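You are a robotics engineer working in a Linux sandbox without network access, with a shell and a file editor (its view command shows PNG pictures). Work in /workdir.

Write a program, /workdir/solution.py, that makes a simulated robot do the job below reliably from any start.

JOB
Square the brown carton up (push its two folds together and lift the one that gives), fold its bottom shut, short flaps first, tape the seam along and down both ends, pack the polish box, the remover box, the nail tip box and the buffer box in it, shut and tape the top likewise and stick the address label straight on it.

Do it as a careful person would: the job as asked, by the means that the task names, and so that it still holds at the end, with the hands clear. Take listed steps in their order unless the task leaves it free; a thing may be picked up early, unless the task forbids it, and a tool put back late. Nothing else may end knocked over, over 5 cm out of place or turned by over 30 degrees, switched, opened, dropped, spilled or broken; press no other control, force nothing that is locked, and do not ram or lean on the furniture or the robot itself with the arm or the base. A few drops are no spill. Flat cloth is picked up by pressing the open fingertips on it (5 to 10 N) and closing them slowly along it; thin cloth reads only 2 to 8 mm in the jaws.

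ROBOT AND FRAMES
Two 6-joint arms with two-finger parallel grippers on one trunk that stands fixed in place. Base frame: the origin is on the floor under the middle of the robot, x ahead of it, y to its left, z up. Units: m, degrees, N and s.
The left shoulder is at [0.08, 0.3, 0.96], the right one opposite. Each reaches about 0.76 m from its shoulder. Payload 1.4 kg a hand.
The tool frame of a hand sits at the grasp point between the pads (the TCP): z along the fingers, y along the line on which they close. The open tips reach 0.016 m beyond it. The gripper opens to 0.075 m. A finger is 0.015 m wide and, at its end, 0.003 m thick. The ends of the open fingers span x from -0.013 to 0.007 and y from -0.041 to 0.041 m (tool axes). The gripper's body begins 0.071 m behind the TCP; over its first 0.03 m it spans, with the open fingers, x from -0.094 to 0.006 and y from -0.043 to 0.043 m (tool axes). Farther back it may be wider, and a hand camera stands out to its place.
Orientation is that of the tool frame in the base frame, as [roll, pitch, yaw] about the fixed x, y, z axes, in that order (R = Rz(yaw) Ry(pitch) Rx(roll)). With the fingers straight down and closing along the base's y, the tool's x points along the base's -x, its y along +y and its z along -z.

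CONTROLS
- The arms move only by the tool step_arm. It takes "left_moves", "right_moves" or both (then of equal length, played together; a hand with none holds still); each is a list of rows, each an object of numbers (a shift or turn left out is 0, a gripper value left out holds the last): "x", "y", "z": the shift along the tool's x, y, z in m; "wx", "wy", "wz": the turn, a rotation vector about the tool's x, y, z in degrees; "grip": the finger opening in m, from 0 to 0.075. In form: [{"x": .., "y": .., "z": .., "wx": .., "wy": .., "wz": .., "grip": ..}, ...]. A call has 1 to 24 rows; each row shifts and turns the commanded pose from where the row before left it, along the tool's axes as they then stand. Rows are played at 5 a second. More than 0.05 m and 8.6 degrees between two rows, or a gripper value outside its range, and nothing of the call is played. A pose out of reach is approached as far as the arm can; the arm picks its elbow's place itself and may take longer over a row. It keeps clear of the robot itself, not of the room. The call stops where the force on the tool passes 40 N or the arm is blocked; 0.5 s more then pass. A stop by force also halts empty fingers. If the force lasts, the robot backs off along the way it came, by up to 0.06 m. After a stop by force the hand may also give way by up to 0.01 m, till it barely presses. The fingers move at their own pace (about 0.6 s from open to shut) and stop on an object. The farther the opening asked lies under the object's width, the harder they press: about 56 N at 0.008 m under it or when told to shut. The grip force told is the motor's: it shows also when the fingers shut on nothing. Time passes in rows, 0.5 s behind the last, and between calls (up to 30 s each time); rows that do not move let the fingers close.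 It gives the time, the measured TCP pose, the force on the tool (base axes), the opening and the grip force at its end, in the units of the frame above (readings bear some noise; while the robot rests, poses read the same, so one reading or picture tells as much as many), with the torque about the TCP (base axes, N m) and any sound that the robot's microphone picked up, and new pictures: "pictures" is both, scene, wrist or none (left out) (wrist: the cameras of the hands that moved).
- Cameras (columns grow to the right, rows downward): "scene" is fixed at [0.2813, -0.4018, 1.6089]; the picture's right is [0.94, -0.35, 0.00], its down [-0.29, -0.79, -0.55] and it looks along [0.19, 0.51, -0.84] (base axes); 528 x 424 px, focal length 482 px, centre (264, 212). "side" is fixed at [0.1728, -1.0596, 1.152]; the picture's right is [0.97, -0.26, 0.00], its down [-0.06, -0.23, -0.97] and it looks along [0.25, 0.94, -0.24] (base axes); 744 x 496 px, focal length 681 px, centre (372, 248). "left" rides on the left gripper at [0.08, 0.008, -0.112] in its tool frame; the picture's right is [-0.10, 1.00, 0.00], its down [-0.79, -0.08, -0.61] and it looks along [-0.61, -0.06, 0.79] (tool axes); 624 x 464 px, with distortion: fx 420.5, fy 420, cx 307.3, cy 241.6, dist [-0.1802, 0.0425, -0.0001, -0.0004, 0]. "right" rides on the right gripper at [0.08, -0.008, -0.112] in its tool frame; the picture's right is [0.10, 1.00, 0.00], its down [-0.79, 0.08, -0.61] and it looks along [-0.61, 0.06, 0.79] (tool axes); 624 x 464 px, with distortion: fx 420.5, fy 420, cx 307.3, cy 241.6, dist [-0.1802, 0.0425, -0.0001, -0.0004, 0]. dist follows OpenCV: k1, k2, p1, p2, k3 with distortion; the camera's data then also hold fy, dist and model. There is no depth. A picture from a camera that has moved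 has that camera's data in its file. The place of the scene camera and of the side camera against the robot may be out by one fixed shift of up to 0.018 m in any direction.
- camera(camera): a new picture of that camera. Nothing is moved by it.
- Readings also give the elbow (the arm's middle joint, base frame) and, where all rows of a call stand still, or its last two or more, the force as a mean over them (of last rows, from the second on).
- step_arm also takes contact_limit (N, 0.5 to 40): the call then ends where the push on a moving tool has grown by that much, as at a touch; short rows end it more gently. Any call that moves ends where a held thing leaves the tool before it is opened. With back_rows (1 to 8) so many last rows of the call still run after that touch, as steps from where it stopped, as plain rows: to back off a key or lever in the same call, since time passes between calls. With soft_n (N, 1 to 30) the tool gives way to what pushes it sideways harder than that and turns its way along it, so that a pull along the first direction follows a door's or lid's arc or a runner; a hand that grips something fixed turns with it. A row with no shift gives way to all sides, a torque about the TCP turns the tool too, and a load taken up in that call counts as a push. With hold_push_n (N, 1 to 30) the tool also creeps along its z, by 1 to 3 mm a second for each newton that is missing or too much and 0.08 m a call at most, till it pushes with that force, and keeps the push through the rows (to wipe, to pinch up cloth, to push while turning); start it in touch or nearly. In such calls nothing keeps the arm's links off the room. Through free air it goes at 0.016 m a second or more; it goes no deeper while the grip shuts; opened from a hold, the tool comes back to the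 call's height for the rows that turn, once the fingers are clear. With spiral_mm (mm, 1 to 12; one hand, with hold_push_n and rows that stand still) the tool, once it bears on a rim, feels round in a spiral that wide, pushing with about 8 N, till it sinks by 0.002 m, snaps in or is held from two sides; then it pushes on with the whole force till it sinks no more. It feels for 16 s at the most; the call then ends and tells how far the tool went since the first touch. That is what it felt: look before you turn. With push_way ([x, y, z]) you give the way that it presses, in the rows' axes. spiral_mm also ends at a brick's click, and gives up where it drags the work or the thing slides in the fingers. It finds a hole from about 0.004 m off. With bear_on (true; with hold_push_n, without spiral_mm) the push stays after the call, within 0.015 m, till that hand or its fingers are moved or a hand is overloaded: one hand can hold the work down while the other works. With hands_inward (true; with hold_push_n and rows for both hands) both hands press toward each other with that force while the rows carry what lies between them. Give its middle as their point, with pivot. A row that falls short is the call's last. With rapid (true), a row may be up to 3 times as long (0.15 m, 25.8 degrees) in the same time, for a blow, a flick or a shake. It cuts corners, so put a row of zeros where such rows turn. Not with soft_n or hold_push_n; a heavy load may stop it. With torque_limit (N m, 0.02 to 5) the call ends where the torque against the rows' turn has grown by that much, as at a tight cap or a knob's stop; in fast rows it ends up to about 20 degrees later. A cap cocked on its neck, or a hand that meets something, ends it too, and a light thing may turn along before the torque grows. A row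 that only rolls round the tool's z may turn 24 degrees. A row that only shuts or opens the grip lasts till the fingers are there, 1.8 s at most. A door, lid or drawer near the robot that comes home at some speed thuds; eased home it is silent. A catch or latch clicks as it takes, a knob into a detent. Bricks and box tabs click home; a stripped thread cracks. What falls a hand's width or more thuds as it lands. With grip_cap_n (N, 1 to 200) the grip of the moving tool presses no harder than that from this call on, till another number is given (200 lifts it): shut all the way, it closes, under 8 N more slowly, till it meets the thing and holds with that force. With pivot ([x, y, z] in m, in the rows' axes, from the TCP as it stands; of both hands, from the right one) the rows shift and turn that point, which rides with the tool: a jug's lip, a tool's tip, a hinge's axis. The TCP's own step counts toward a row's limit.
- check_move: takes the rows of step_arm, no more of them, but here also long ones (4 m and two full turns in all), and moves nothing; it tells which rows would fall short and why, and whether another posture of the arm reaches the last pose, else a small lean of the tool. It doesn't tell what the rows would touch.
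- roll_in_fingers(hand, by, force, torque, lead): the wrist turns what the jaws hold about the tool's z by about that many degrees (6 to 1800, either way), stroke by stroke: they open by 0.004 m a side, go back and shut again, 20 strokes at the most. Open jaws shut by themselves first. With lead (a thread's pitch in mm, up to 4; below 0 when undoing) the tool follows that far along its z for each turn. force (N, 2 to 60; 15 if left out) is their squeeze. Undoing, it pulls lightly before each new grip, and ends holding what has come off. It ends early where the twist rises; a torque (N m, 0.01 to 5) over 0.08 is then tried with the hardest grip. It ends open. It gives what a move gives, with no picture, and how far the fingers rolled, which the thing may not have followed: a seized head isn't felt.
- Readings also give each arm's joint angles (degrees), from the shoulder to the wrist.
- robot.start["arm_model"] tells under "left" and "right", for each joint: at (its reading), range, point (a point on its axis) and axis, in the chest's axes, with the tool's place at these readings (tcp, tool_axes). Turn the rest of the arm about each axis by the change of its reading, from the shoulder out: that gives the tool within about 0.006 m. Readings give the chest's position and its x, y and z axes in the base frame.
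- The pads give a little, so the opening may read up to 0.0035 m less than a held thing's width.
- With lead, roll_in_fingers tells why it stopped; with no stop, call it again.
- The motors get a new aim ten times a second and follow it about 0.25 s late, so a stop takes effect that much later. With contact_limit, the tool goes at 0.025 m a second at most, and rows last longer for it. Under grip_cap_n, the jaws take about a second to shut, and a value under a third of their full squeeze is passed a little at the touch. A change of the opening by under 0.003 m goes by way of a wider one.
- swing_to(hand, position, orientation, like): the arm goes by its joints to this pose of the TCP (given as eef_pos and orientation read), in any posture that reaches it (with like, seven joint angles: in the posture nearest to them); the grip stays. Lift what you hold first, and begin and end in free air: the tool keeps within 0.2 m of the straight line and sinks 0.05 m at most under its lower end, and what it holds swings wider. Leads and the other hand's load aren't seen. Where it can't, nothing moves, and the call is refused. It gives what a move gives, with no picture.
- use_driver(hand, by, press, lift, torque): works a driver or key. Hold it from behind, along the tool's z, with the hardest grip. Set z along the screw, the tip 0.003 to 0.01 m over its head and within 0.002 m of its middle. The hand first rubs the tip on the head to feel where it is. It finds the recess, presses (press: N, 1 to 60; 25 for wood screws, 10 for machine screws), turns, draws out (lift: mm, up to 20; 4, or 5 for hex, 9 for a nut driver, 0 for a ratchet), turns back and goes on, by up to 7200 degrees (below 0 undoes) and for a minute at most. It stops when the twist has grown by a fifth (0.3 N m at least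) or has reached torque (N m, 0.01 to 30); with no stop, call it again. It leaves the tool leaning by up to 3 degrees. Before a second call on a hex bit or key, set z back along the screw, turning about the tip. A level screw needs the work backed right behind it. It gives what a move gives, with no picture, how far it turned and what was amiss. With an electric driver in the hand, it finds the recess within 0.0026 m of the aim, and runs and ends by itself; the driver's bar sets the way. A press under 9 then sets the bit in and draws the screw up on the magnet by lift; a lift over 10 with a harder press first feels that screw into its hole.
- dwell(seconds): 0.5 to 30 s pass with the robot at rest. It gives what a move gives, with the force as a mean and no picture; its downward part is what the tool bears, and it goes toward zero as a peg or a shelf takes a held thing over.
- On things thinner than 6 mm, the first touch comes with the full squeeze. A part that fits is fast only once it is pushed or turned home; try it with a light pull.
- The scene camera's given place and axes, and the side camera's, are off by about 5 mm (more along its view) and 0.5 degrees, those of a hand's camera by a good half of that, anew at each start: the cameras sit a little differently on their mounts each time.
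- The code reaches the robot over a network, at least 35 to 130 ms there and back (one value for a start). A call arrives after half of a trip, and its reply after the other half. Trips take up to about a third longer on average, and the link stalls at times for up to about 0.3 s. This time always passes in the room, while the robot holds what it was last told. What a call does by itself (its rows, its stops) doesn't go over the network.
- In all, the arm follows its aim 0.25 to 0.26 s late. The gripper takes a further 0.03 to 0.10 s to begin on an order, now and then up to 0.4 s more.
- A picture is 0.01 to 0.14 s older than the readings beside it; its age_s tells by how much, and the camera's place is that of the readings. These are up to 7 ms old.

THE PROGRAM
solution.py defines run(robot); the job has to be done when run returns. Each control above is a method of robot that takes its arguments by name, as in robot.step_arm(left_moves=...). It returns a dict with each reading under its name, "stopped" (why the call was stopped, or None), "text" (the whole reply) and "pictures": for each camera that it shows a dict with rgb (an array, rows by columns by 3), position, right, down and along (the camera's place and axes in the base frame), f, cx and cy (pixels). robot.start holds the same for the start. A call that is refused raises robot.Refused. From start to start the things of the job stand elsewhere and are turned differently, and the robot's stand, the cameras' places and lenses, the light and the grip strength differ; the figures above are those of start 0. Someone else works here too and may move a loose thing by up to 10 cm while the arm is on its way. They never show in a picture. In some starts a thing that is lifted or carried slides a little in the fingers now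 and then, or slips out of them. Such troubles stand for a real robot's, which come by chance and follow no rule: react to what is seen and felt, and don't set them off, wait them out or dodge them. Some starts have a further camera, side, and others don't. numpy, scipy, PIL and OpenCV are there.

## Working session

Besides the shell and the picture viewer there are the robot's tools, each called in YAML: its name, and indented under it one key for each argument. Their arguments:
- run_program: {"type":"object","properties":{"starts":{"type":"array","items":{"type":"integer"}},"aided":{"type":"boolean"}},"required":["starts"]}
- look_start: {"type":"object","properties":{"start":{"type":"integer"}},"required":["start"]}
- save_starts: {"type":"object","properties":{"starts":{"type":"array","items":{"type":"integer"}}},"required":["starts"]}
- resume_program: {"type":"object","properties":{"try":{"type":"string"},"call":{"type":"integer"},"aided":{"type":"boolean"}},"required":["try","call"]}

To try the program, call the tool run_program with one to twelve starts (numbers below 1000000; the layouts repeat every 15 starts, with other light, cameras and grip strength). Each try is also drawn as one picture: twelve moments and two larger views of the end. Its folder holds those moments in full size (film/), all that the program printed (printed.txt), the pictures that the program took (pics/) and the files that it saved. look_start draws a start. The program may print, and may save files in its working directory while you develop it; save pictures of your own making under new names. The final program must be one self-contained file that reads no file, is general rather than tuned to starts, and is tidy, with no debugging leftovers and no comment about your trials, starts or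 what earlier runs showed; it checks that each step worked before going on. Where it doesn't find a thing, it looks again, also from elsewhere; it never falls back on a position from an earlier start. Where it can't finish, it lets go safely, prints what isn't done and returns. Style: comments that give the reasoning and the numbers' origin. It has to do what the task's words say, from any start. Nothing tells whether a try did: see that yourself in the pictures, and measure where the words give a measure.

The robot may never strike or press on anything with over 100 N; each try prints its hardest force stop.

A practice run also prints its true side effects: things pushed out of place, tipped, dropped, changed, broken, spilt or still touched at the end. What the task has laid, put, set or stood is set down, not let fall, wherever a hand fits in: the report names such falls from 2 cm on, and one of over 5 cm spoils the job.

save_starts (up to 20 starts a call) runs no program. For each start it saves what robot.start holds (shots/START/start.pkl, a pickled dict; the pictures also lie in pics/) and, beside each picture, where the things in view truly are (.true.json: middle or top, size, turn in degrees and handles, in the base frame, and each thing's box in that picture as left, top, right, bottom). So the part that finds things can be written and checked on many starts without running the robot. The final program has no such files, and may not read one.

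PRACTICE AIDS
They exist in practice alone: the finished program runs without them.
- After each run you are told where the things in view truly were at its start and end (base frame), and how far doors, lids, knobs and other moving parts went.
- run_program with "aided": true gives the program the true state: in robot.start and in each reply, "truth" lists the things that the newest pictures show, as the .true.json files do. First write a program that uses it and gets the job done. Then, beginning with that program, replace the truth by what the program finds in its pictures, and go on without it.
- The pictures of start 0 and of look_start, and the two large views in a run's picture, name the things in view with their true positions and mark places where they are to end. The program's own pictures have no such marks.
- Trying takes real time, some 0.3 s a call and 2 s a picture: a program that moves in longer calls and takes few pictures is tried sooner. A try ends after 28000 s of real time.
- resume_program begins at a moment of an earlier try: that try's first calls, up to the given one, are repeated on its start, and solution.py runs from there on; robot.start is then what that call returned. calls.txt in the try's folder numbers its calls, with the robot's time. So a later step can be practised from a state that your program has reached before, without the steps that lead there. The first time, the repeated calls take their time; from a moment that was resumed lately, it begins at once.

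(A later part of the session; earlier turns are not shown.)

```bash
cd /workdir; cat src/d_bench.py
```

```text
# ---------------------------------------------------------------------------------------------
# The bench: where everything is, and how the hands get about among it.
# ---------------------------------------------------------------------------------------------

def lack(value, wanted):
    """The cost of a margin that is less than wanted."""
    return 3 * max(0.0, 1 - value / wanted) ** 2


def leaning(lean, dip):
    """Tool axes with the fingers' flat sides facing left and right, the wrist leant to the left."""
    return turn(X, -lean) @ hand_axes(0, dip)


def both(value):
    return dict.fromkeys(SIDE, value)


def wall_on_top(carton, views):
    """Whether the carton's top shows the pale colour of card in full light, not the rich one of its shaded inside."""
    corners = np.vstack(carton.parts())
    middle = vec(*(corners.min(axis=0) + corners.max(axis=0))[:2] / 2, corners[:, 2].max())
    grid = middle + [[(x, y, 0) for x in np.linspace(-0.05, 0.05, 15)] for y in np.linspace(-0.06, 0.06, 15)]
    seen = np.concatenate([view.sample(view.saturation, grid)[view.sample(view.clear, grid) > 0.9] for view in views])
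    return np.sum(np.abs(seen - 0.42) < 0.12) > 0.68 * len(seen)


class Bench:
    def __init__(self, robot):
        self.arms = Arms(robot)
        self.eyes = Eyes(robot, self.arms)
        self.things = {"stand": STAND}  # cuboids to keep clear of, by name
        self.places = {}  # poses of the gun, the label and the boxes
        self.taken_from = {}  # by hand: its pose when it took the box or the label that it holds
        self.hold = None  # the right hand's pose in the gun's frame
        self.carton = None
        self.edge = None  # x of the table's front edge

    # ----- planning

    def blocks(self, *but):
        return Blocks([part for name, parts in self.things.items() if name not in but for part in parts])

    def shape(self, hand, q, opening):
        """Balls round the fingers with what they hold, and round the rest of the arm."""
        T = chain(hand, q)[0]
        *fingers, body = hand_parts(T, opening)
        if hand in self.arms.load:
            fingers.append(apply(T, self.arms.load[hand][0]))
        return balls_of(np.vstack(fingers)), np.vstack([balls_of(body), arm_balls(hand, q)])

    def strain(self, stances, blocks, carton=None, opening=0.0):
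        """How near the worst stance comes to joint limits and collisions; fingers may touch the carton."""
        costs = []
        for stance in stances:
            cost, shapes = 0.0, []
            for hand, T in stance.items():
                q = joints_for(hand, T)
                fingers, arm = self.shape(hand, np.clip(q, LOWEST, HIGHEST), opening)
                shapes.append(np.vstack([fingers, arm]))
                # A wrist at its stop only tilts the hand a little, so it is allowed more.
                cost += sum(lack(room, 14) for room in np.minimum(q - LOWEST, HIGHEST - q) + (0, 0, 6, 4, 7, 4))
                cost += lack(blocks.gap(fingers), 0.01) + lack(blocks.gap(arm), 0.02)
                cost += lack((arm[:, 2] - arm[:, 3]).min() - TABLE, 0.02)
                cost += lack(carton.gap(arm), 0.012) if carton else 0.0
            costs.append(cost + (lack(apart(*shapes), 0.04) if len(shapes) == 2 else 0.0))
        return max(costs)

    def choose(self, stances, *ranges, opening=0.0):
        """The parameters, within ranges of (preferred, low, high), that make stances(...) easiest."""
        blocks, carton = self.blocks(), Blocks(self.carton.parts())
        how = search(lambda *how: self.strain(stances(*how), blocks, carton, opening), *ranges)
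        if self.strain(stances(*how), blocks, carton, opening) > 30:
            raise Trouble("the hands can't get at the work")
        return how

    def crowding(self, carton, overhang=0.03):
        """How near the carton comes to other things, and what it stands on to the table's edge."""
        overhang = 0.03 + FLAP if carton.lying else overhang * (min(carton.lower) > 60)  # none on open flaps
        points = carton.points()
        return (lack(self.blocks().gap(balls_of(points)), 0.018)
                + lack(points[:, 0].min() + overhang - self.edge, 0.035))

    def travel(self, goal, grip=None):
        """Take hands through free air; after a stop, once more by a new route and slowly."""
        try:
            self.follow(self.route_to(goal), grip or {}, 0.24)
        except Slip:
            raise
        except Trouble:
            self.follow(self.route_to(goal), grip or {}, 0.08)
        self.arms.settle(goal)

    def follow(self, stances, grip, speed):
        """The fingers open or shut halfway, where they are farthest from everything."""
        half = len(stances) // 2 * any(abs(self.arms.opening(hand) - opening) > 0.002 for hand, opening in grip.items())
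        self.arms.move(*stances[:half], speed=speed)
        self.arms.move(*stances[half:], speed=speed, rest=2, grip=grip)

    def route_to(self, goal):
        """Stances along the shortest clear one of some routes, each of them straight in the joints."""
        arms = self.arms
        blocks = Blocks(sum(self.things.values(), [cuboid(0.15, 2, -2, 2, 0, TABLE)])
                        + (self.carton.parts() if self.carton else []))

        def joints(hand, T, lift):
            return posture(hand, shifted(T, lift * UP))

        def route(rise, drop, by_park=False):
            stops = [[joints(hand, arms.at(hand), 0), joints(hand, arms.at(hand), rise), *[PARKED] * by_park,
                      joints(hand, T, drop), joints(hand, T, 0)] for hand, T in goal.items()]
            stops = np.array(stops).transpose(1, 0, 2)
            return np.vstack([stops[:1]] + [np.linspace(a, b, math.ceil(np.abs(b - a).max() / 6) + 1)[1:]
                                            for a, b in zip(stops, stops[1:])])

        def risk(way):
            gaps = []
            for angles in way:
                q = {hand: arms.joints(hand) for hand in SIDE} | dict(zip(goal, angles))
                shapes = {hand: np.vstack(self.shape(hand, q[hand], arms.opening(hand))) for hand in SIDE}
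                gaps.append([blocks.gap(shapes[hand]) for hand in goal] + [apart(*shapes.values())])
            gaps, steps = np.array(gaps), 0.004 * np.arange(len(way))[:, None]
            # Near its ends a route can be no clearer than they are.
            wanted = np.minimum(0.035, np.minimum(gaps[0] + steps, gaps[-1] + steps[::-1]))
            return np.maximum(wanted - gaps - 0.004, 0).max() + 0.0003 * len(way)

        lifts = (0.0, 0.06, 0.14, 0.24)
        way = min([route(rise, drop) for rise in lifts for drop in lifts] + [route(0.1, 0.1, True)], key=risk)
        return [{hand: chain(hand, q)[0] for hand, q in zip(goal, angles)} for angles in way[1:]]

    def park(self, *hands):
        self.travel({hand: chain(hand, PARKED)[0] for hand in hands})

    def back_off(self):
        """After a mishap: empty hands let go of the card and draw back; a loaded one rises."""
        arms = self.arms
        arms.move({hand: arms.at(hand) for hand in SIDE}, rest=3,
                  grip={hand: min(arms.opening(hand) + 0.022, 0.075) for hand in SIDE
                        if hand not in arms.load and arms.opening(hand) > 0.0012})
        drawn = {hand: arms.at(hand) @ pose(-0.055 * UP * (hand not in arms.load)) for hand in SIDE}
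        arms.move(drawn, {hand: shifted(T, 0.03 * UP) for hand, T in drawn.items()})

    def look_at(self, target, headings, dip=82, away=0.36, gaze=30, opening=0.075):
        """Aim the cameras of the hands named in headings at a point, and take their views.

        gaze is the line of sight's angle to the fingers; beyond 32 degrees they are in its way.
        """
        blocks, stance = self.blocks(), {hand: self.arms.at(hand) for hand in SIDE if hand not in headings}
        carton = Blocks(self.carton.parts())
        for hand, wish in headings.items():
            aside = 0.03 * SIDE[hand] * Y * (len(headings) - 1)  # two hands each keep to their side

            def aimed(heading, pitch, roll, far):
                axes = hand_axes(heading, pitch, roll)
                return {hand: tip_pose(target + aside - far * axes @ (-sin(gaze), 0, cos(gaze)), axes, EYE)}

            def cost(*how):
                sight = balls_of(np.linspace(apply(aimed(*how)[hand], EYE), target, 6)[1:4], 0.03)
                return self.strain([stance | aimed(*how)], blocks, carton, 0.075) + lack(blocks.gap(sight), 0.05)

            stance |= aimed(*search(cost, (wish, wish - 40, wish + 40), (dip, dip - 40, dip + 30), (0, -30, 30),
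                                    (away, away - 0.06, away + 0.1)))
        self.travel({hand: stance[hand] for hand in headings}, dict.fromkeys(headings, opening))
        return self.eyes.views(*headings)

    # ----- finding things

    def find_flat_carton(self):
        """Roughly, anywhere on the table: by the fixed cameras, else by the hands' from two places."""
        for swing in (None, 25, 50):
            if swing:
                self.travel({hand: chain(hand, PARKED + vec(swing, 0, 0, 0, 0, 0))[0] for hand in SIDE})
            views = self.eyes.views(*(SIDE if swing else self.eyes.fixed))
            spot = locate(views, "card", (HEIGHT + 2 * FLAP, LENGTH + WIDTH), (0.4, 0, TABLE), 0.4,
                          range(-60, 61, 4))
            if spot is not None:
                self.carton = Carton(*spot[:2, 3], yaw_of(spot), 2, lying=True)
                return self.fit_carton(views)
        raise Trouble("the flat carton was not found")

    def find_wall(self, views):
        """The wall at the table's left end, by the line of shadow along its foot."""
        ys, depth = np.arange(0.4, 0.62, 0.004), 0.0
        grid = [[(x, y, TABLE) for x in np.arange(0.25, 0.85, 0.005)] for y in ys]
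        for view in views:
            plain = view.clear * (view.value > 0.3) * (view.saturation < 0.2)
            bright = np.where(view.sample(plain, grid) > 0.99, view.sample(view.value, grid), np.nan)
            depth += np.nansum(np.clip(bright[:-8] + bright[8:] - 2 * bright[4:-4], -0.1, 0.1), axis=1)
        self.things["wall"] = [cuboid(-1, 2, ys[4 + depth.argmax()], 2, 0, 2)]

    def fit_carton(self, views, corner=0, flaps=0, shift=0.03):
        """Bring self.carton up to date; the arguments tell how unsure its shape is. Gives the match."""
        old = self.carton
        legs = 5 * (not old.lying and min(old.lower) < 60)  # it sways when it stands on open flaps
        fit = Fit(views, "card", lambda values: Carton(*values, lying=old.lying).parts(), old.values,
                  [shift, shift, 300 * shift, corner, *np.broadcast_to(flaps, 4), legs, 0, legs, 0])
        if fit.match > 0.6:
            self.carton = Carton(*fit.values, lying=old.lying)
        return fit.match

    def carton_views(self):
        yaw = yaw_of(self.carton.spot)
        middle = np.vstack(self.carton.parts()).mean(axis=0)
        views = self.look_at(middle, {hand: yaw - 55 * s for hand, s in SIDE.items() if hand not in self.arms.load}, away=0.4)
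        return views + self.eyes.views("scene")

    def see_carton(self, views=None, or_else=(), **unsure):
        """Fit the carton in the given views or in new ones; if it isn't where it was, seek it.

        or_else lists other states that it may be in.
        """
        if views and self.fit_carton(views, **unsure) > 0.8:
            return
        states = [self.carton, *or_else]
        for attempt in range(4):
            views, found = self.carton_views(), []
            for state in states:
                size = np.ptp(apply(inv(state.spot), np.vstack(state.parts())), axis=0)[:2]
                spot = locate(views, "card", size, state.frame[:3, 3], 0.3,
                              yaw_of(state.spot) + np.arange(-45, 46, 5)) if attempt == 1 else None
                self.carton = state if spot is None else state.at(spot)
                found.append((self.fit_carton(views, **unsure), self.carton))
            # Lying and standing, it has nearly the same outline.
            match, self.carton = max(found, key=lambda fit: fit[0] + 0.3 * (fit[1].lying == wall_on_top(fit[1], views)))
            if match > 0.8 - 0.03 * attempt and attempt != 1:
                return
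            if attempt:
                states = [state.at(self.carton.spot) for state in states]
        raise Trouble("the carton does not look as it should")

    def sighting(self, view, spread):
        """The flat carton's pose in a camera's frame, and the Fit that gave it."""
        spot, parts = self.carton.spot, self.carton.at(level(0, 0, 0)).parts()
        view.clear *= cv2.erode(np.uint8(view.value > 0.42), np.ones((5, 5)))  # its dark cut edges can't be told from shade

        def placed(x):
            return spot @ pose(x[:3], spin(x[3:]))

        fit = Fit([view], "card", lambda x: [apply(placed(x), part - TABLE * UP) for part in parts], np.zeros(6), spread)
        return inv(view.T) @ placed(fit.values), fit

    def calibrate(self):
        """Find the joints' offsets and the cameras' mounts that make all views of the flat carton agree."""
        arms, eyes, shots, tips = self.arms, self.eyes, [], {}
        middle = self.carton.spot[:3, 3]
        for hand, s in SIDE.items():
            views = []
            for heading, dip in ((70, 100), (45, 62), (0, 105), (-10, 58), (-50, 68), (-70, 100)):
                views += self.look_at(middle, {hand: bearing(hand, middle) + s * heading}, dip, opening=0.0)
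                shots.append((hand, arms.joints(hand), views[-1]))
            tips[hand] = fingertip_in(views, apply(arms.at(hand), APEX))
            self.park(hand)
        # How far the joints (degrees) and a camera's mount (m, degrees) are commonly off.
        usual = vec(0.4, 0.4, 0.5, 2.5, 1.6, 2.6, 0.003, 0.003, 0.003, 0.3, 0.3, 0.3)

        def corrected(x):
            return {hand: (error[:6], eyes.mount[hand] @ pose(error[6:9], spin(error[9:])))
                    for hand, error in zip(SIDE, x[3:].reshape(2, -1) * usual)}

        def camera(hand, q, better):
            offset, mount = better[hand]
            return shifted(chain(hand, q + offset)[0] @ mount, misplacement(hand, offset))

        def misfit(x, sights):
            spot, better, terms = level(*x[:3]), corrected(x), []
            for hand, q, seen, weight in sights:
                found = camera(hand, q, better) @ seen
                terms.append(weight @ [*apply(inv(spot), found[:3, 3]), *twist(spot, found)])
            for hand, (_, mount) in better.items():  # the fingertip is seen to within 0.003 radians
                apex = apply(inv(mount), APEX)
                terms.append((apex[:2] / apex[2] - tips[hand]) / 0.003)
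            return np.concatenate([x[3:]] + [term / (1 + term @ term / 12) ** 0.35 for term in terms])  # strays count less

        x = vec(*self.carton.values[:3], *np.zeros(2 * len(usual)))
        for _ in range(2):  # a sighting leans toward its guess, so they are all made again from better ones
            sights = []
            for hand, q, view in shots:
                view.T = camera(hand, q, corrected(x))
                seen, fit = self.sighting(view, [0.04] * 3 + [6] * 3)
                if fit.match > 0.75:  # beside the fit's own error, play in the joints: 1 mm, 0.2 degrees
                    noise = 0.3 * fit.covariance + np.diag([0.001] * 3 + [0.2] * 3) ** 2
                    sights.append((hand, q, seen, np.linalg.cholesky(np.linalg.inv(noise)).T))
            x = least_squares(misfit, x, x_scale="jac", args=(sights,)).x
            self.carton = self.carton.at(level(*x[:3]))
        return self.carton.spot, corrected(x)

    def survey(self):
        """Calibrate on the flat carton, again if it was moved meanwhile, and find everything else."""
        self.arms.move(grip=both(0.0), rest=1)
        self.park(*SIDE)
        self.find_wall(self.eyes.views("scene"))
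        self.find_flat_carton()
        for _ in range(3):
            before = self.carton.spot
            spot, better = self.calibrate()
            self.find_flat_carton()
            if distance(before, self.carton.spot) < 0.005:
                break
        self.carton = self.carton.at(spot)
        for hand, (offset, mount) in better.items():
            self.arms.correct(hand, offset)
            self.eyes.mount[hand] = mount
        views = self.eyes.views(*self.eyes.fixed)
        for camera, view in zip(self.eyes.fixed, views):
            seen, fit = self.sighting(view, [0.015] * 3 + [0.5, 0.5, 1])
            if fit.match > 0.6:
                view.T = self.eyes.mount[camera] = spot @ inv(seen)
        # The boxes are for the left hand and the gun for the right: seek each on that side.
        self.find_board(views, shifted(spot, 0.37 * Y))
        self.find_gun(shifted(spot, (-0.05, -0.3, 0)), 0.3)
        # The gun's board lies 0.03 from the table's edge; the leaflet stands 0.38 or more behind
        # that edge, 0.27 high and leaning back.
        self.edge = self.things["gun board"][0][:, 0].mean() - 0.2
        foot = pose((self.edge + 0.385, spot[1, 3], TABLE), turn(Y, 15))
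        self.things["leaflet"] = [apply(foot, cuboid(0, 0.1, -0.28, 0.22, -0.05, 0.28))]

    def seek(self, hand, colour, parts, guess, reach, views, match=0.86):
        """The level pose, within reach of a guess, of a thing whose first part is a cuboid round its origin.

        It is sought in the given views, then in that hand's from one place after another, asking ever less.
        """
        size, near = np.ptp(parts[0], axis=0)[:2], guess[:3, 3]
        for attempt, (heading, aside) in enumerate(((0, 0), (0, 0), (-45, 0), (45, 0), (20, 0.15), (-20, -0.15), (10, 0))):
            if attempt or not views:
                views = self.look_at(near + aside * Y, {hand: bearing(hand, near) + heading}, 100, 0.4, 22)
            near = guess[:3, 3]
            rough = locate(views, colour, size, near, reach + 0.02 * attempt, range(-90, 90, 5))
            starts = [guess] + [rough @ level(0, 0, end, 0) for end in (0, 180)[:len(parts)] if rough is not None]
            spot, quality = max((self.refine(views, colour, parts, start) for start in starts),
                                key=lambda found: found[1] + 0.03 * (distance(found[0], guess) < 0.01))
            if quality > match - 0.05 * attempt:
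                return spot
            if quality > 0.3:
                near = spot[:3, 3]
        raise Trouble(f"nothing {colour} of the right size was found")

    @staticmethod
    def refine(views, colour, parts, spot):
        """The level pose near spot at which the parts best cover a colour, and how well all of them show."""
        def placed(x):
            return level(*x, spot[2, 3])

        fit = Fit(views, colour, lambda x: [apply(placed(x), part) for part in parts],
                  [*spot[:2, 3], yaw_of(spot)], (0.02, 0.02, 15))
        spot = placed(fit.values)
        seen = min(max(view.sample(view.clear, apply(spot, part)[None]).mean() for view in views) for part in parts)
        return spot, fit.match * min(1.0, 0.1 + 1.5 * seen)

    def find_board(self, views, guess):
        """The green board, and on it the four boxes and the label's feeder."""
        board, views = self.seek("left", "green", [GREEN_BOARD], guess, 0.3, views[:1], 0.2), []
        for heading in (-35, 35, 0, -50, 50):
            views = views[-1:] + self.look_at(board[:3, 3], {"left": heading}, 105, 0.44, 26)
            board = self.seek("left", "green", [GREEN_BOARD], board, 0.2, views, 0.66)
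            if len(views) < 2:
                continue
            self.things["green board"] = [apply(board, GREEN_BOARD)]
            self.find_wall(views + self.eyes.views("scene"))
            for name in BOXES:
                self.find_box(name, board, 0.3, views)
            if np.median([apply(inv(board), self.places[name][:3, 3])[0] for name in BOXES]) > 0:
                board = board @ level(0, 0, 180, 0)  # the feeder is on the half without the boxes
            if self.find_label(board @ pose(LABEL_ON_BOARD), views):
                return
        raise Trouble("the label was not found")

    def find_box(self, name, guess, reach, views, hand="left"):
        colour, (_, _, height) = BOXES[name]
        floor = BOARD if Blocks(self.things["green board"]).gap(balls_of([(*guess[:2, 3], TABLE)])) < 0 else TABLE
        self.places[name] = self.seek(hand, colour, [box_shape(name)], levelled(guess, floor + height / 2), reach, views)
        self.things[name] = [apply(self.places[name], box_shape(name))]

    def find_label(self, guess, views):
        """Seek the label round a pose; tells whether it was seen."""
        # Only the board and the dark feeder set it off; the table is white too.
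        framed = [view.within(view.patch(view.colour("green")[0] + (view.value < 0.25))) for view in views]
        rough = locate(framed, "white", np.ptp(LABEL, axis=0)[:2], guess[:3, 3], 0.12, yaw_of(guess) + np.arange(-40, 41, 5))
        label, match = self.refine(framed, "white", [LABEL], guess if rough is None else rough)
        beside = apply(label, [[(x, y, 0) for x in np.linspace(0, 0.08, 9)] for y in (-0.045, 0.045)])
        shades = np.concatenate([view.sample(view.value, beside)[view.sample(view.clear, beside) > 0.9] for view in views])
        seen = match > 0.6 and np.sum(shades < 0.55) > 0.7 * len(shades)
        if seen:
            self.places["label"], self.things["feeder"] = label, [apply(label, FEEDER)]
        return seen

    def find_gun(self, guess, reach, views=()):
        """By its red parts: the handle and the hub of the roll."""
        gun = self.places["gun"] = self.seek("right", "red", [HANDLE, HUB], levelled(guess, BOARD + GUN_HALF), reach, views)
        self.things.setdefault("gun board", [apply(gun, GUN_BOARD)])
        self.things["gun"] = [apply(gun, part) for part in (
            HANDLE, cuboid(0.09, 0.194, -0.023, 0.081, -GUN_HALF, GUN_HALF),
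            cuboid(0.19, 0.25, -0.045, 0.03, -GUN_HALF, GUN_HALF))]
```

```bash
cd /workdir; cat src/g_tape.py; cat src/z_run.py
```

```text
    # ----- taping

    def close_in(self, name, plan, find, grip):
        """Travel to the stance that plan() gives first, until the thing is seen from there where expected."""
        for _ in range(5):
            stance, *chosen = plan()
            self.travel(stance, grip)
            before = self.places[name]
            find(before, 0.16, self.eyes.views(*stance))
            if distance(before, self.places[name]) < 0.015:
                self.travel(stance, grip)  # it may have taken a look from elsewhere
                return chosen
        raise Trouble(f"the {name} does not keep still")

    def plan_swing(self, gun, hold):
        """The right hand's way as it lifts the handle round the nose, and turns itself, till it has that hold."""
        blocks, last = self.blocks("gun", "gun board"), HANG - atan(hold[2, 2], hold[0, 2])

        def swinging(tilt, dip):
            T = gun @ pose(NOSE + turn(Y, tilt) @ (hold[:3, 3] - NOSE), hand_axes(0, dip))
            return {"right": pushing("right", T, GUN_WEIGHT * (0.3 + 0.25 * cos(tilt)) * UP)}

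        def way(first, count=4):
            return [swinging(*both) for both in np.linspace((0, first), (HANG, last), count)]

        return way(*search(lambda dip: self.strain(way(dip), blocks, Blocks(self.carton.parts()), 0.03), (65, 45, 95)), 16)

    def take_gun(self):
        """The gun lies on its side and the wrist can't turn it upright: it has to swivel between the fingers.

        So the handle is lifted round the nose in a light grip, while the hand comes level.
        """
        arms, hold, force = self.arms, gun_hold(-HANG), 7.0

        def plan():
            return {"right": shifted(self.plan_swing(self.places["gun"], hold)[0]["right"], (-0.03, 0, 0.09))},

        def handle(x):
            return [apply(arms.at("right") @ inv(shifted(gun_hold(x[0]), (x[1], 0, x[2]))), HANDLE)]

        for _ in range(6):
            last = self.places["gun"]
            self.close_in("gun", plan, self.find_gun, {"right": 0.07})
            if "gun's place" not in self.places or distance(last, self.places["gun"]) > 0.02:
                self.places["gun's place"] = self.places["gun"]  # it goes back to where it was put, by whomever
            way = self.plan_swing(self.places["gun"], hold)
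            arms.move({"right": shifted(way[0]["right"], 0.05 * UP)}, {"right": shifted(way[0]["right"], -0.002 * UP)}, rest=1)
            arms.shut("right", force=force)
            del self.things["gun"]
            self.check_gun()
            arms.move(*way, speed=0.07, rest=3)
            arms.shut("right")
            self.check_gun()
            fit = Fit(self.eyes.views("right"), "red", handle, (-HANG, 0, 0), (15, 0.006, 0.004))
            if fit.match > 0.5 and fit.values[0] < 26 - HANG:  # half hidden, the handle seems some 13 degrees flatter
                self.bear_gun(hold)
                return arms.move({"right": shifted(arms.at("right"), 0.04 * UP)})
            self.let_gun_down(way)
            force = max(0.75 * force, 3)
        raise Trouble("the gun does not swivel between the fingers")

    def let_gun_down(self, way):
        """Let the handle down along the way by which it was lifted, but lower, so that the nose bears on the board.

        If the nose slides back, the gun stands too steep to give way: then the hand starts over in a lighter grip.
        """
        arms = self.arms
        down = [{"right": shifted(stance["right"], -lower * UP)} for stance, lower in zip(way[::-1], np.linspace(0.018, 0.005, len(way)))]
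        for force in (13, 8, 5):
            arms.move(down[0], rest=2)
            arms.shut("right", force=force)
            arms.move(*down[1:6], speed=0.07, rest=1)
            if arms.at("right")[2, 3] < down[5]["right"][2, 3] + 0.03:
                break
            arms.move(*way[-5:], rest=2)
        arms.move(*down[6:], speed=0.07, rest=2)
        arms.shut("right")
        self.seek_gun()

    def check_gun(self):
        if not self.has_gun():
            raise Trouble("the gun is not between the fingers")

    def has_gun(self):
        return 0.015 < self.arms.opening("right") < 0.028  # its handle is 0.022 thick

    def seek_gun(self):
        """Take the empty hand up from wherever the gun was let go, and see where that lies."""
        arms = self.arms
        arms.load.pop("right", None)
        arms.move({"right": arms.at("right")}, grip={"right": 0.05}, rest=3)
        arms.move({"right": shifted(arms.at("right"), (-0.03, 0, 0.09))}, speed=0.1, rest=2, grip={"right": 0.07})
        self.find_gun(pose(arms.at("right")[:3, 3], self.places["gun"][:3, :3]), 0.35, self.eyes.views("right"))

    def bear_gun(self, hold):
        self.hold = hold
        self.arms.load["right"] = apply(inv(hold), GUN_POINTS), GUN_WEIGHT, apply(inv(hold), GUN_MIDDLE)

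    def put_gun_back(self):
        """Stand it on its nose where it lay and let the handle down; if it then lies amiss, set it right."""
        arms, home = self.arms, self.places["gun's place"]
        if "right" in arms.load:
            load = arms.load.pop("right")
            way = self.plan_swing(home, self.hold)
            arms.load["right"] = load
            self.travel({"right": shifted(way[-1]["right"], 0.04 * UP)})
            self.check_gun()
            arms.move({"right": shifted(way[-1]["right"], -0.005 * UP)}, speed=0.04, rest=2)
            del arms.load["right"]
            self.let_gun_down(way)
        for _ in range(2):
            off = inv(home @ pose(GUN_MIDDLE)) @ self.places["gun"] @ pose(GUN_MIDDLE)
            if distance(off, pose()) < 0.03 and abs(yaw_of(off)) < 15:
                return
            start, goal = (self.plan_swing(gun, gun_hold(-HANG))[0]["right"] for gun in (self.places["gun"], home))
            self.travel({"right": shifted(start, 0.06 * UP)}, {"right": 0.07})
            arms.move({"right": shifted(start, -0.002 * UP)}, rest=1)
            arms.shut("right")
            self.check_gun()
            arms.move(*[{"right": shifted(T, lift * UP)} for T, lift in ((start, 0.02), (goal, 0.02), (goal, -0.005))], rest=2)
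            self.seek_gun()

    def despite_slips(self, step, *arguments):
        """Do a step with the gun, and do it anew whenever the gun gets out of the fingers."""
        for _ in range(4):
            try:
                return step(*arguments)
            except Trouble:
                if self.has_gun() or "gun's place" not in self.places:
                    raise
            self.seek_gun()
        raise Trouble("the gun does not stay between the fingers")

    def rolling(self, *where, **how):
        return rolling(self.carton, self.hold, *where, **how)

    def steadying(self, x, y, heading, dip, force=0.0, off=0.0):
        """The left hand's shut fingers on top of the carton."""
        T = self.carton.rim @ tip_pose((x, y, CARD + off), hand_axes(heading, dip), APEX)
        return {"left": pushing("left", T, -force * UP, APEX)}

    def plan_tilts(self):
        """The gun's tilt at both ends of each stretch of tape."""
        blocks, carton = self.blocks(), Blocks(self.carton.parts())

        def tilt_at(along, wish):
            return min(np.linspace(*wish[1:], 9), key=lambda tilt: ((tilt - wish[0]) / 60) ** 2
                       + self.strain([self.rolling(along, tilt, off=off) for off in (0, 0.02)], blocks, carton))

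        return np.array([[tilt_at(*end) for end in zip(*stretch)] for stretch in zip(STRETCHES, TILTS)])

    def measure_hold(self, tilt=45):
        """Show the roller to the left camera, which looks along the seam, to see how the gun lies in the fingers."""
        for cameras in (("left", *self.eyes.fixed), ("left",)):
            self.travel(self.rolling(-0.07, tilt, off=0.012 + 0.01 * len(cameras)))
            self.check_gun()
            hand, hold = self.arms.at("right"), self.hold

            def held(x):
                """The hand sags under the gun, which has also swivelled by an unknown angle."""
                return shifted(hold, x[0] * vec(cos(tilt), -sin(tilt), 0)) @ pose(axes=turn(Y, x[1]))

            views = self.eyes.views(*cameras)
            for view in views:
                view.hide(self.carton.parts(), 0.004)
            fit = Fit(views, "tape", lambda x: [apply(hand @ inv(held(x)), part) for part in (ROLL, LEAD)], (0, 0), (0.004, 6))
            if fit.match > 0.3:
                self.bear_gun(held(fit.values))

    def roll(self, stretch, tilts, attempt):
        """Roll along a stretch until the tape is heard to come off.

        Each further pass lies a little elsewhere; where gaps were seen, there are several in any case.
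        """
        arms, (start, end), before = self.arms, STRETCHES[stretch], self.arms.rips
        force, wanted = (8, 2) if abs(start) < END else (5.5, 1)  # it sticks from about 4 N
        farther = math.copysign(0.006 * attempt, end - start)

        def at(share, force=0.0, off=0.0, trim=(0.0, 0.0)):
            return self.rolling(start + share * (end - start), np.interp(share, (0, 1), tilts), force, off, *trim)

        def roller(T):
            return apply(inv(self.carton.rim) @ T @ inv(self.hold), ROLLER)

        ahead = (roller(at(1)["right"]) - roller(at(0)["right"])) / (end - start)
        for done, aside in enumerate((0, -0.008, 0.008, -0.017, 0.017)):
            aim = trim = vec(aside, farther)
            shares = np.linspace(0, 1, round(abs(end - start) / 0.02) + 1)
            for share, push, off in [(0, 0, 0.012), (0, force / 2, 0)] + [(share, force + attempt, 0) for share in shares]:
                arms.move(at(share, push, off, trim), speed=0.04, rest=1)
                error = roller(at(share, 0, off, aim)["right"]) - roller(arms.at("right"))
                SPY.gun(self, at(share, 0, off, aim))  # DEV
                self.check_gun()
                if arms.lapsed:  # the hand has sagged since
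                    continue
                if np.linalg.norm(error) > 0.028:  # it slipped over an edge
                    break
                trim = aim + np.clip(trim - aim + 0.6 * vec(error[0], error @ ahead), -0.012, 0.012)
            arms.move(at(share, off=0.004, trim=trim), at(share, off=0.015), rest=1)
            if arms.rips - before >= wanted - attempt and done >= 2 * attempt:
                return
        if stretch == 2:
            raise Trouble("no tape comes onto the seam")

    def bare_stretches(self):
        """The stretches that are seen to lack tape somewhere. Tape is richer in colour than card, or it shines."""
        yaw = yaw_of(self.carton.spot)
        views = self.look_at(self.carton.rim[:3, 3], {hand: yaw - 75 * s for hand, s in SIDE.items()}, away=0.38)
        self.see_carton(views)
        carton, bare = self.carton, set()
        for view, s, stretches in zip(views, SIDE.values(), ((1, 0), (2, 3))):
            self.fit_carton([view], shift=0.004)  # takes up this view's own error
            for along in (*np.linspace(0, END - 0.007, 16), *(END + np.linspace(0.013, 0.037, 5))):
                y, z = s * min(along, END), CARD - max(0.0, along - END)
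                points = apply(self.carton.rim, [[(x, y, z) for x in np.linspace(*band, 16)]
                                                 for band in ((-0.016, 0.016), (-0.06, -0.036), (0.036, 0.06))])
                if view.sample(view.clear, points).min() > 0.9:
                    rich, bright = (np.median(view.sample(image, points), axis=1) for image in (view.saturation, view.value))
                    contrast = abs(rich[0] - rich[1:].mean()) + max(0.0, bright[0] / bright[1:].max() - 1)
                    if contrast < (0.15 if along < END else 0.08):
                        log("   bare %.3f %s %s" % (s * along, rich, bright))  # DEV
                        bare.add(stretches[int(along > END)])
            self.carton = carton
        return bare

    def plan_steadying(self, at_seam, at_wall):
        """How the left hand can bear on the carton beside the tape, and on it, with the gun in these stances."""
        return self.choose(lambda *how: [self.steadying(x, *how) | gun for x, guns in ((OFF_TAPE, at_seam), (ON_TAPE, at_wall))
                                         for gun in guns], (0.025, 0.0, 0.06), (-20, -60, 10), (25, 12, 45))

    def steady(self, x, how):
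        self.arms.move(self.steadying(x, *how, off=0.012), self.steadying(x, *how), self.steadying(x, *how, 17), rest=1)

    def lay_tape(self, bare, attempt):
        """Two strips that overlap in the middle: the first has to hold the flaps before the left hand can leave them."""
        arms = self.arms
        views = self.look_at(self.carton.frame[:3, 3], {"right": yaw_of(self.carton.spot) + 75}, away=0.38)
        self.fit_carton(views + self.eyes.views("scene"), shift=0.015)
        self.take_gun()
        self.measure_hold()
        tilts = self.plan_tilts()

        def over(*ends, off=0.022):
            return [self.rolling(STRETCHES[stretch][end], tilts[stretch, end], off=off) for stretch, end in ends]

        if 2 in bare:
            self.roll(2, tilts[2], attempt)
        if 3 in bare:
            arms.move(*over((2, 1), (3, 1)))
            self.roll(3, tilts[3], attempt)
        arms.move(*over((2, 1), off=0.03))
        if not bare & {0, 1}:
            return
        how = self.plan_steadying(over((1, 0), (1, 1), off=0.0), over((0, 0), (0, 1), off=0.0))
        arms.move({"left": shifted(arms.at("left"), 0.03 * UP)})
        self.travel(self.steadying(OFF_TAPE, *how, off=0.025), {"left": 0.0})
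        self.fit_carton(self.eyes.views("scene"), shift=0.006)  # the push on its wall may have shifted it
        self.steady(OFF_TAPE, how)
        arms.move(*over((1, 0)), speed=0.1)
        if 1 in bare:
            self.roll(1, tilts[1], attempt)
        if 0 in bare:  # only friction holds the carton against this push, so the hand bears down in line with it
            arms.move(*over((1, 1), (0, 1)), self.steadying(OFF_TAPE, *how), self.steadying(OFF_TAPE, *how, off=0.012))
            self.steady(ON_TAPE, how)
            self.roll(0, tilts[0], attempt)
            arms.move(self.steadying(ON_TAPE, *how), *[self.steadying(x, *how, off=0.012) for x in (ON_TAPE, OFF_TAPE)])
        arms.move(*over((1, 1), (1, 0)), *over((2, 1), off=0.04), speed=0.1)

    def tape_seam(self):
        arms, bare, rips = self.arms, set(range(len(STRETCHES))), self.arms.rips
        for attempt in range(5):
            if attempt:  # from high up, as untaped flaps spring back
                self.travel(self.steadying(0, 0.055, -90, 45, off=0.06), {"left": 0.052})
                self.steady(0, (0.055, -90, 45))
            try:
                self.despite_slips(self.lay_tape, bare, min(attempt, 2) * (arms.rips > rips))
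                arms.move({"left": arms.at("left")}, {"left": shifted(arms.at("left"), 0.03 * UP)})
            except Trouble:
                self.back_off()
            self.despite_slips(self.put_gun_back)
            if arms.rips > rips:
                bare = self.bare_stretches()
            if not bare:
                return
        raise Trouble("the tape has gaps")

    # ----- ending

    def clear_hands(self):
        """Put down whatever is still held, and take both hands away from the work."""
        if "gun's place" in self.places and "gun" not in self.things:
            self.despite_slips(self.put_gun_back)
        self.lower_loads()
        self.park(*SIDE)

    def lower_loads(self):
        """Set a held box or label down where it was taken from."""
        for hand in list(self.arms.load):
            T = self.taken_from[hand]
            self.travel({hand: shifted(T, 0.05 * UP)})
            self.arms.move({hand: T}, rest=2)
            del self.arms.load[hand]
            self.arms.move(grip={hand: min(self.arms.opening(hand) + 0.015, 0.075)}, rest=3)
            self.arms.move({hand: T @ pose(-0.05 * UP)})


def run(robot):
    job = Job(robot)
    steps = [("find the things", job.survey),
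             ("square the carton up", job.square_up),
             ("turn it bottom up", job.stand_bottom_up),
             ("fold the bottom shut", job.shut_flaps),
             ("tape the bottom", job.tape_seam),
             ("turn it upright", job.stand_upright),
             ("pack the four boxes", job.pack),
             ("fold the top shut", job.shut_flaps),
             ("tape the top", job.tape_seam),
             ("stick the label on", job.stick_label)]
    try:
        try:
            while steps:
                steps[0][1]()
                del steps[0]
        except (Trouble, robot.Refused) as trouble:
            print(f"Stopped, as {trouble}. Not done: {', '.join(what for what, _ in steps)}.")
            job.back_off()
        job.clear_hands()
    except (Trouble, robot.Refused) as trouble:
        print(f"The hands could not be cleared, as {trouble}.")
```

```bash
cd /workdir; cat dev/dry.sh dev/d3.py; cat dev/tri.sh; cat dev/lg.sh; cat runs/085_start69/printed.txt | tail -30; tail -70 runs/085_start69/calls.txt | cut -c1-260
```

```text
#!/bin/bash
cd /workdir; c="$1"; shift; a=(); b=(); i=0; for n in ${@:-$(seq 0 14)}; do if ((i++%2)); then b+=($n); else a+=($n); fi; done
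python3 dev/dry.py "$c" ${a[@]} > /tmp/a0 & python3 dev/dry.py "$c" ${b[@]} > /tmp/a1; wait; cat /tmp/a0 /tmp/a1
import json
T={}
for f in glob.glob('/workdir/shots/%d/pics/*.true.json'%n)+glob.glob('/workdir/shots/%d/pics/*.true.json'%(n+15)):
    d=json.load(open(f)); T.update({t['name']:t for t in (d if isinstance(d,list) else d['things'])})
T={**job.truth,**T}; t=T['address label']; job.places['label']=L=level(*t['centre'][:2],t['yaw']+90,.821); job.things['feeder']=[apply(L,FEEDER)]
job.carton=Carton(*job.work_spot(),90,0,0,0,0,90,90,90,90); job.carton=job.carton.at(job.shutting_spot()).with_flaps(90,90,90,90)
for b in BOXES: del job.things[b]
how=job.plan_taking(); hand=how[0]
spot,tu=job.plan_labelling(*how); OUT.clear(); old=job.carton
job.slide_to(spot); K=job.carton; pl,lf=offering(K,*how[:3],tu); pin=job.choose(lambda *p:[lf|dabbing(OTHER[hand],pl,*pin_point(how[1]),*p)],(70, -10, 140), (50, 35, 100),opening=.02); ex=explain(job,lf|dabbing(OTHER[hand],pl,*pin_point(how[1]),*pin),.02,K)
w=drawing_off(L,*how)
OUT.append(('',0,' grasp %s %s (%s) \n  carton %s -> %s turned %d pin %s %s q%s@'%(hand,np.array(how[1:]),explain(job,w[1],.03,K),old.values[:3].round(2),K.values[:3].round(2),tu,pin.round(),ex,joints_for(hand,lf[hand]).round())))
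#!/bin/bash
# tri.sh RUN [max lines]: troubles of all starts of a run
for d in /workdir/runs/$1_start*; do echo "--- ${d##*start} $(grep '^==' $d/log.txt | tail -1)"; grep -e TROUBLE -e '!!' -e '   bare' -e thud -e STOP $d/log.txt | grep -v -e 'search plan:' -e 'search steady' -e 'search plan_opening' | sed -E 's/<[a-z_]+:[0-9]+//; s/\| C.*(STOP|heard)/\1/; s/; the commanded.*//; s/stopped in row//; s/ +/ /g' | cut -c1-130 | head -${2:-8}; done
#!/bin/bash
# lg.sh RUN_startN [from-regex] [max lines] [width] [lines after first TROUBLE]
f=/workdir/runs/$1/log.txt
awk -v p="${2:-.}" '$0 ~ p {s=1} s' $f | grep -v -e 'sighting' -e '^  File' -e '^    ' -e '^[~^ ]*$' -e 'search.*cost 0\.[0-4]' | awk '!/^#[0-9]* t[0-9]* travel/ || /STOP|reach/' | awk -v k=${5:-3} '/^TROUBLE/ && !t {t=NR} !t || NR<=t+k' | sed -E 's/ [bflr][BT]-?[012]\b//g; s/<[a-z_]+:[0-9]+//; s/ w0\b//g; s/ r-?0\b//; s/ t[0-9]+ / /; s/ e\[(-?[0-3] ?){3}\]//g; s/ F\[(-?[0-3] ?){3}\]//g; s/ [0-9.]+s( true|$)/\1/; s/ bB90 fB90 lB90 rB90/ B90/; s/ bT90 fT90 lT90 rT90/ T90/; s/ +/ /g; s/\b0\././g' | head -${3:-60} | cut -c1-${4:-180}
Stopped, as the label was not found. Not done: stick the label on.
585 1194.1 s camera
586 1194.3 s camera
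587 1194.4 s camera
588 1196.6 s step_arm
589 1199.5 s step_arm
590 1202.3 s step_arm
591 1202.4 s camera
592 1204.2 s step_arm
593 1205.9 s step_arm
594 1208.3 s step_arm
595 1213.5 s step_arm
596 1215.3 s step_arm
597 1217.9 s step_arm
598 1218.0 s camera
599 1219.6 s step_arm
600 1221.1 s step_arm
601 1221.3 s camera
602 1222.7 s step_arm
603 1224.2 s step_arm
604 1224.3 s camera
605 1226.0 s step_arm
606 1226.1 s camera
607 1226.3 s camera
608 1227.7 s step_arm
609 1229.4 s step_arm
610 1229.5 s camera
611 1231.1 s step_arm
612 1232.9 s step_arm
613 1233.0 s camera
614 1235.4 s step_arm
615 1237.4 s step_arm
616 1239.4 s step_arm
617 1241.8 s step_arm
618 1243.1 s step_arm
619 1244.6 s step_arm
620 1247.2 s step_arm
621 1248.8 s step_arm
622 1254.7 s step_arm
623 1258.1 s step_arm
624 1261.9 s step_arm
625 1265.5 s step_arm
626 1270.3 s step_arm
627 1274.2 s step_arm
628 1275.8 s step_arm
629 1278.0 s step_arm
630 1280.0 s step_arm
631 1280.1 s camera
632 1285.2 s step_arm
633 1286.0 s step_arm
634 1286.8 s step_arm
635 1287.6 s step_arm
636 1290.4 s step_arm
637 1290.5 s camera
638 1296.0 s step_arm
639 1297.7 s step_arm
640 1299.5 s step_arm
641 1299.6 s camera
642 1302.8 s step_arm
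643 1302.9 s camera
644 1305.8 s step_arm
645 1305.9 s camera
646 1308.0 s step_arm
647 1308.1 s camera
648 1310.8 s step_arm
649 1310.9 s camera
650 1314.1 s step_arm
651 1314.2 s camera
652 1315.8 s step_arm
653 1318.0 s step_arm
654 1320.3 s step_arm
```

```bash
cd /workdir; cat src/a_geometry.py
```

```text
import copy
import math
import re

import cv2
import numpy as np
from scipy.optimize import least_squares, minimize
from scipy.spatial.transform import Rotation

# ---------------------------------------------------------------------------------------------
# Geometry. Lengths are in m, angles in degrees, forces in N; a pose is a 4 x 4 matrix.
# ---------------------------------------------------------------------------------------------

X, Y, UP = np.eye(3)
TABLE = 0.74  # height of the table top


def vec(*values):
    return np.array(values, float)


def unit(v):
    return np.asarray(v, float) / np.linalg.norm(v)


def sin(angle):
    return math.sin(math.radians(angle))


def cos(angle):
    return math.cos(math.radians(angle))


def atan(y, x):
    return math.degrees(math.atan2(y, x))


def wrap(angle, period=360.0):
    return (angle + period / 2) % period - period / 2


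def turn(axis, angle):
    """Rotation matrix about a unit axis."""
    x, y, z = axis
    cross = np.array([[0, -z, y], [z, 0, -x], [-y, x, 0]])
    return np.eye(3) + sin(angle) * cross + (1 - cos(angle)) * cross @ cross


def pose(place=(0, 0, 0), axes=None):
    T = np.eye(4)
    T[:3, 3] = place
    if axes is not None:
        T[:3, :3] = axes
    return T


def level(x, y, yaw, z=TABLE):
    """Pose of something that stands level at height z."""
    return pose((x, y, z), turn(UP, yaw))


def yaw_of(T):
    return atan(T[1, 0], T[0, 0])


def levelled(T, z):
    return level(*T[:2, 3], yaw_of(T), z)


def inv(T):
    return pose(-T[:3, :3].T @ T[:3, 3], T[:3, :3].T)


def apply(T, points):
    return np.asarray(points, float) @ T[:3, :3].T + T[:3, 3]


def shifted(T, shift):
    return pose(T[:3, 3] + shift, T[:3, :3])


def twist(A, B):
    """Rotation vector that takes pose A to pose B, in A's axes."""
    return Rotation.from_matrix(A[:3, :3].T @ B[:3, :3]).as_rotvec(degrees=True)


def spin(rotation_vector):
    return Rotation.from_rotvec(rotation_vector, degrees=True).as_matrix()


def distance(A, B):
    return float(np.linalg.norm(A[:3, 3] - B[:3, 3]))


def blend(A, B, share):
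    return pose(A[:3, 3] + share * (B[:3, 3] - A[:3, 3]), A[:3, :3] @ spin(share * twist(A, B)))


def cuboid(x0, x1, y0, y1, z0, z1):
    """The eight corners of a block; corners 4, 2 and 1 lie along its edges from corner 0."""
    return np.array([(x, y, z) for x in (x0, x1) for y in (y0, y1) for z in (z0, z1)], float)


def drum(x, y, radius, z0, z1):
    """Points round both rims of an upright cylinder."""
    return np.array([(x + radius * cos(a), y + radius * sin(a), z)
                     for a in range(0, 360, 20) for z in (z0, z1)])


def balls_of(points, radius=0.0):
    return np.column_stack([points, np.full(len(points), radius)])


class Blocks:
    """A set of cuboids that balls (x, y, z, radius) can be measured against all at once."""

    def __init__(self, cuboids):
        corners = np.array(cuboids)
        edges = corners[:, (4, 2, 1)] - corners[:, :1]
        self.middle = corners.mean(axis=1, keepdims=True)
        self.half = np.linalg.norm(edges, axis=2)[:, None] / 2
        self.axes = edges.transpose(0, 2, 1) / (2 * self.half)

    def gap(self, balls):
        out = np.abs((balls[:, :3] - self.middle) @ self.axes) - self.half
        return float((np.linalg.norm(np.maximum(out, 0), axis=2)
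                      + np.minimum(out.max(axis=2), 0) - balls[:, 3]).min())


def apart(A, B):
    """Least gap between two sets of balls."""
    a, b = A[:, :3], B[:, :3]
    squared = (a * a).sum(axis=1)[:, None] + (b * b).sum(axis=1) - 2 * a @ b.T
    return float((np.sqrt(np.abs(squared)) - A[:, 3:] - B[:, 3]).min())


def search(cost, *ranges):
    """The cheapest parameters within ranges of (preferred, low, high).

    Straying from the preferred values costs a little. It goes downhill from them, and where that
    ends dear, from the best of some random points and again and again from the best end.
    """
    wish, low, high = np.array(ranges, float).T
    span = np.maximum(high - low, 1e-9)
    if cost(*wish) < 0.01:
        return wish

    def price(x):
        return cost(*np.clip(wish + x * span, low, high)) + 0.5 * x @ x

    samples = (np.random.default_rng(0).uniform(low, high, (25 * len(wish), len(wish))) - wish) / span
    simplex = 0.2 * np.eye(len(wish) + 1, len(wish), -1)
    best = None
    for x in (0 * wish, *sorted(samples, key=price)[:3], None, None, None):
        x = best.x if x is None else x
        found = minimize(price, x, method="Nelder-Mead", options={
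            "initial_simplex": x - np.copysign(simplex, x), "maxfev": 45 * len(wish), "xatol": 0.02, "fatol": 0.01})
        best = found if best is None or found.fun < best.fun else best
        if best.fun < 0.6:
            break
    return np.clip(wish + best.x * span, low, high)


# ---------------------------------------------------------------------------------------------
# The arms. Link lengths and joint ranges are those of robot.start["arm_model"].
# ---------------------------------------------------------------------------------------------

SIDE = {"left": 1.0, "right": -1.0}
OTHER = {"left": "right", "right": "left"}
NOMINAL_SHOULDER = {hand: vec(0.06, 0.3 * s, 0.96) for hand, s in SIDE.items()}  # on the first joint's axis
SHOULDER = dict(NOMINAL_SHOULDER)  # as calibrated
UPPER_ARM, FOREARM, WRIST_LINK, FOREARM_KINK = 0.264, 0.2523, 0.074, 13.75
LEAST_STRETCH, FULL_STRETCH = 0.1025, 0.4996  # shoulder to wrist with the elbow at 171 and at 43 degrees
WRIST = vec(-0.044, 0.0, -0.1662)  # where the last two axes meet, in the tool frame
TIP = vec(0.0, 0.0, 0.016)  # the middle of the fingers' ends
APEX = vec(0.007, 0.0, 0.016)  # their corner on the camera's side
HEEL = vec(-0.008, 0.0, 0.016)  # their other corner
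# The joints are kept just short of their stops, and the elbow 0.017 short of straight:
# any nearer, its friction reads as a large force, and it may snap over.
LOWEST, HIGHEST = vec(-146, -86, 43, -86.5, 3.5, -116), vec(171, 116, 171, 86.5, 176.5, 116)
STIFFNESS = vec(330, 330, 330, 14.3, 14.3, 11.5)  # N m per radian that a joint lags its aim
PARKED = vec(-10, -10, 85, 70, 90, 0)  # joints that put the hand high up beside the work

# Cross-sections of a finger from tip to carriage: tool z, tool x of its sloping edge, thickness.
# Its other edge is straight, at tool x = 0.007.
FINGER = ((0.016, -0.008, 0.003), (-0.018, -0.036, 0.007), (-0.04, -0.057, 0.015),
          (-0.065, -0.094, 0.021), (-0.082, -0.094, 0.021))
FINGER_POINTS = np.array([(x, y, z) for z, edge, thick in FINGER
                          for x in (0.007, edge / 2, edge) for y in (0, thick)])
GRIPPER_BODY = cuboid(-0.094, 0.006, -0.043, 0.043, -0.101, -0.068)
# Balls round the gripper's motor, the camera's stalk and the camera.
HAND_BALLS = np.array([(-0.044, 0, -0.115, 0.034), (-0.044, 0, -0.14, 0.033), (-0.044, 0, -0.166, 0.035),
                       (0.01, 0, -0.13, 0.007), (0.035, 0, -0.129, 0.007), (0.06, 0, -0.127, 0.007),
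                       (0.093, 0, -0.125, 0.018)])
# The robot's own platform and the pole behind it.
STAND = [cuboid(-0.2, 0.167, -0.48, 0.48, 0.81, 0.872), cuboid(-0.1, 0.0, -0.05, 0.05, 0.8, 2.0)]


def hand_axes(heading, dip, roll=0.0):
    """Tool axes with the fingers along a heading, dip below level; unrolled, the camera is below."""
    return turn(UP, heading) @ turn(Y, 90 + dip) @ turn(UP, roll)


def tip_pose(place, axes, point=TIP):
    """Tool pose that puts a point of the tool, by default the fingertips, at a place."""
    return pose(np.asarray(place, float) - axes @ point, axes)


def bearing(hand, point):
    """The heading from a hand's shoulder to a point."""
    return atan(*(point - SHOULDER[hand])[1::-1])


def joints_for(hand, T):
    """Joint angles for a tool pose. Out of reach, the elbow angle runs on by 1 degree a mm."""
    s = SIDE[hand]
    wrist = apply(T, WRIST) - SHOULDER[hand]
    azimuth = atan(wrist[1], wrist[0])
    x, _, z = T[:3, :3].T @ turn(UP, azimuth)  # the tool's axes in the arm's upright plane
    dip, side = atan(-z[2], z[0]), atan(z[1], math.hypot(z[0], z[2]))
    out = math.hypot(wrist[0], wrist[1]) - 0.02 - WRIST_LINK * cos(dip)
    up = wrist[2] + WRIST_LINK * sin(dip)
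    stretch = math.hypot(out, up)
    reached = min(max(stretch, LEAST_STRETCH), FULL_STRETCH)
    bend = math.degrees(math.acos((reached ** 2 - UPPER_ARM ** 2 - FOREARM ** 2) / (2 * UPPER_ARM * FOREARM)))
    shoulder = atan(out, up) - atan(FOREARM * sin(bend), UPPER_ARM + FOREARM * cos(bend))
    elbow = bend + FOREARM_KINK
    roll = atan(x[1] / max(cos(side), 1e-6), -sin(dip) * x[0] - cos(dip) * x[2])
    return vec(-s * azimuth, shoulder, elbow - 1000 * (stretch - reached),
               wrap(dip + 90 - shoulder - elbow), 90 + s * side, -s * roll)


def chain(hand, q):
    """The tool pose for joint angles, with a point on each joint's axis and its direction."""
    s = SIDE[hand]
    T, points, axes = pose(SHOULDER[hand]), [], []
    for shift, axis, angle in (((0, 0, 0), -s * UP, q[0]), ((0.02, 0, 0), Y, q[1]),
                               ((0, 0, UPPER_ARM), Y, q[2] - FOREARM_KINK),
                               ((0, 0, FOREARM), Y, q[3] + FOREARM_KINK),
                               ((0, 0, WRIST_LINK), -s * X, q[4] - 90), ((0, 0, 0), -s * UP, q[5])):
        T = T @ pose(shift, turn(axis, angle))
        points.append(T[:3, 3])
        axes.append(T[:3, :3] @ axis)
    return T @ pose(-WRIST), np.array(points), np.array(axes)


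def misplacement(hand, offset):
    """Readings with these joint offsets are still right about the tool's place in the usual posture.

    So the whole arm stands this far from where they have it.
    """
    usual = vec(0, 25, 80, 75, 90, 0)
    return (chain(hand, usual)[0] - chain(hand, usual + offset)[0])[:3, 3]


def posture(hand, T):
    """The joint angles within range that come nearest to a pose: to its place first, then to its axes."""
    for _ in range(4):
        q = np.clip(joints_for(hand, T), LOWEST, HIGHEST)
        if np.all((LOWEST < q) & (q < HIGHEST)):
            break
        T = pose(T[:3, 3], chain(hand, q)[0][:3, :3])
    return q


def give(hand, q, force, point, torque=0.0):
    """Degrees by which each soft joint lags its aim while a point of the tool exerts a force."""
    T, points, axes = chain(hand, q)
    return np.degrees((axes * (np.cross(apply(T, point) - points, force) + torque)).sum(axis=1) / STIFFNESS)


def hand_parts(T, opening):
    """The two fingers and the gripper's body, each as points whose hull it is."""
    fingers = [(FINGER_POINTS + Y * opening / 2) * (1, s, 1) for s in (1, -1)]
    return [apply(T, part) for part in fingers + [GRIPPER_BODY]]


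def arm_balls(hand, q):
    """Balls round all that lies behind the gripper's body, up to the shoulder."""
    T, p, axes = chain(hand, q)
    wrist_motor = p[4] - 0.06 * np.cross(axes[3], (p[4] - p[3]) / WRIST_LINK)
    kink = p[3] + turn(axes[2], FOREARM_KINK) @ (p[2] - p[3])
    links = [a + share * (b - a) for a, b in ((p[1], p[2]), (kink, p[3])) for share in (0.2, 0.4, 0.6, 0.8)]
    return np.vstack([np.column_stack([apply(T, HAND_BALLS[:, :3]), HAND_BALLS[:, 3]]),
                      balls_of([wrist_motor, p[3]], 0.041), balls_of(links, 0.036), balls_of([p[2]], 0.05)])
```

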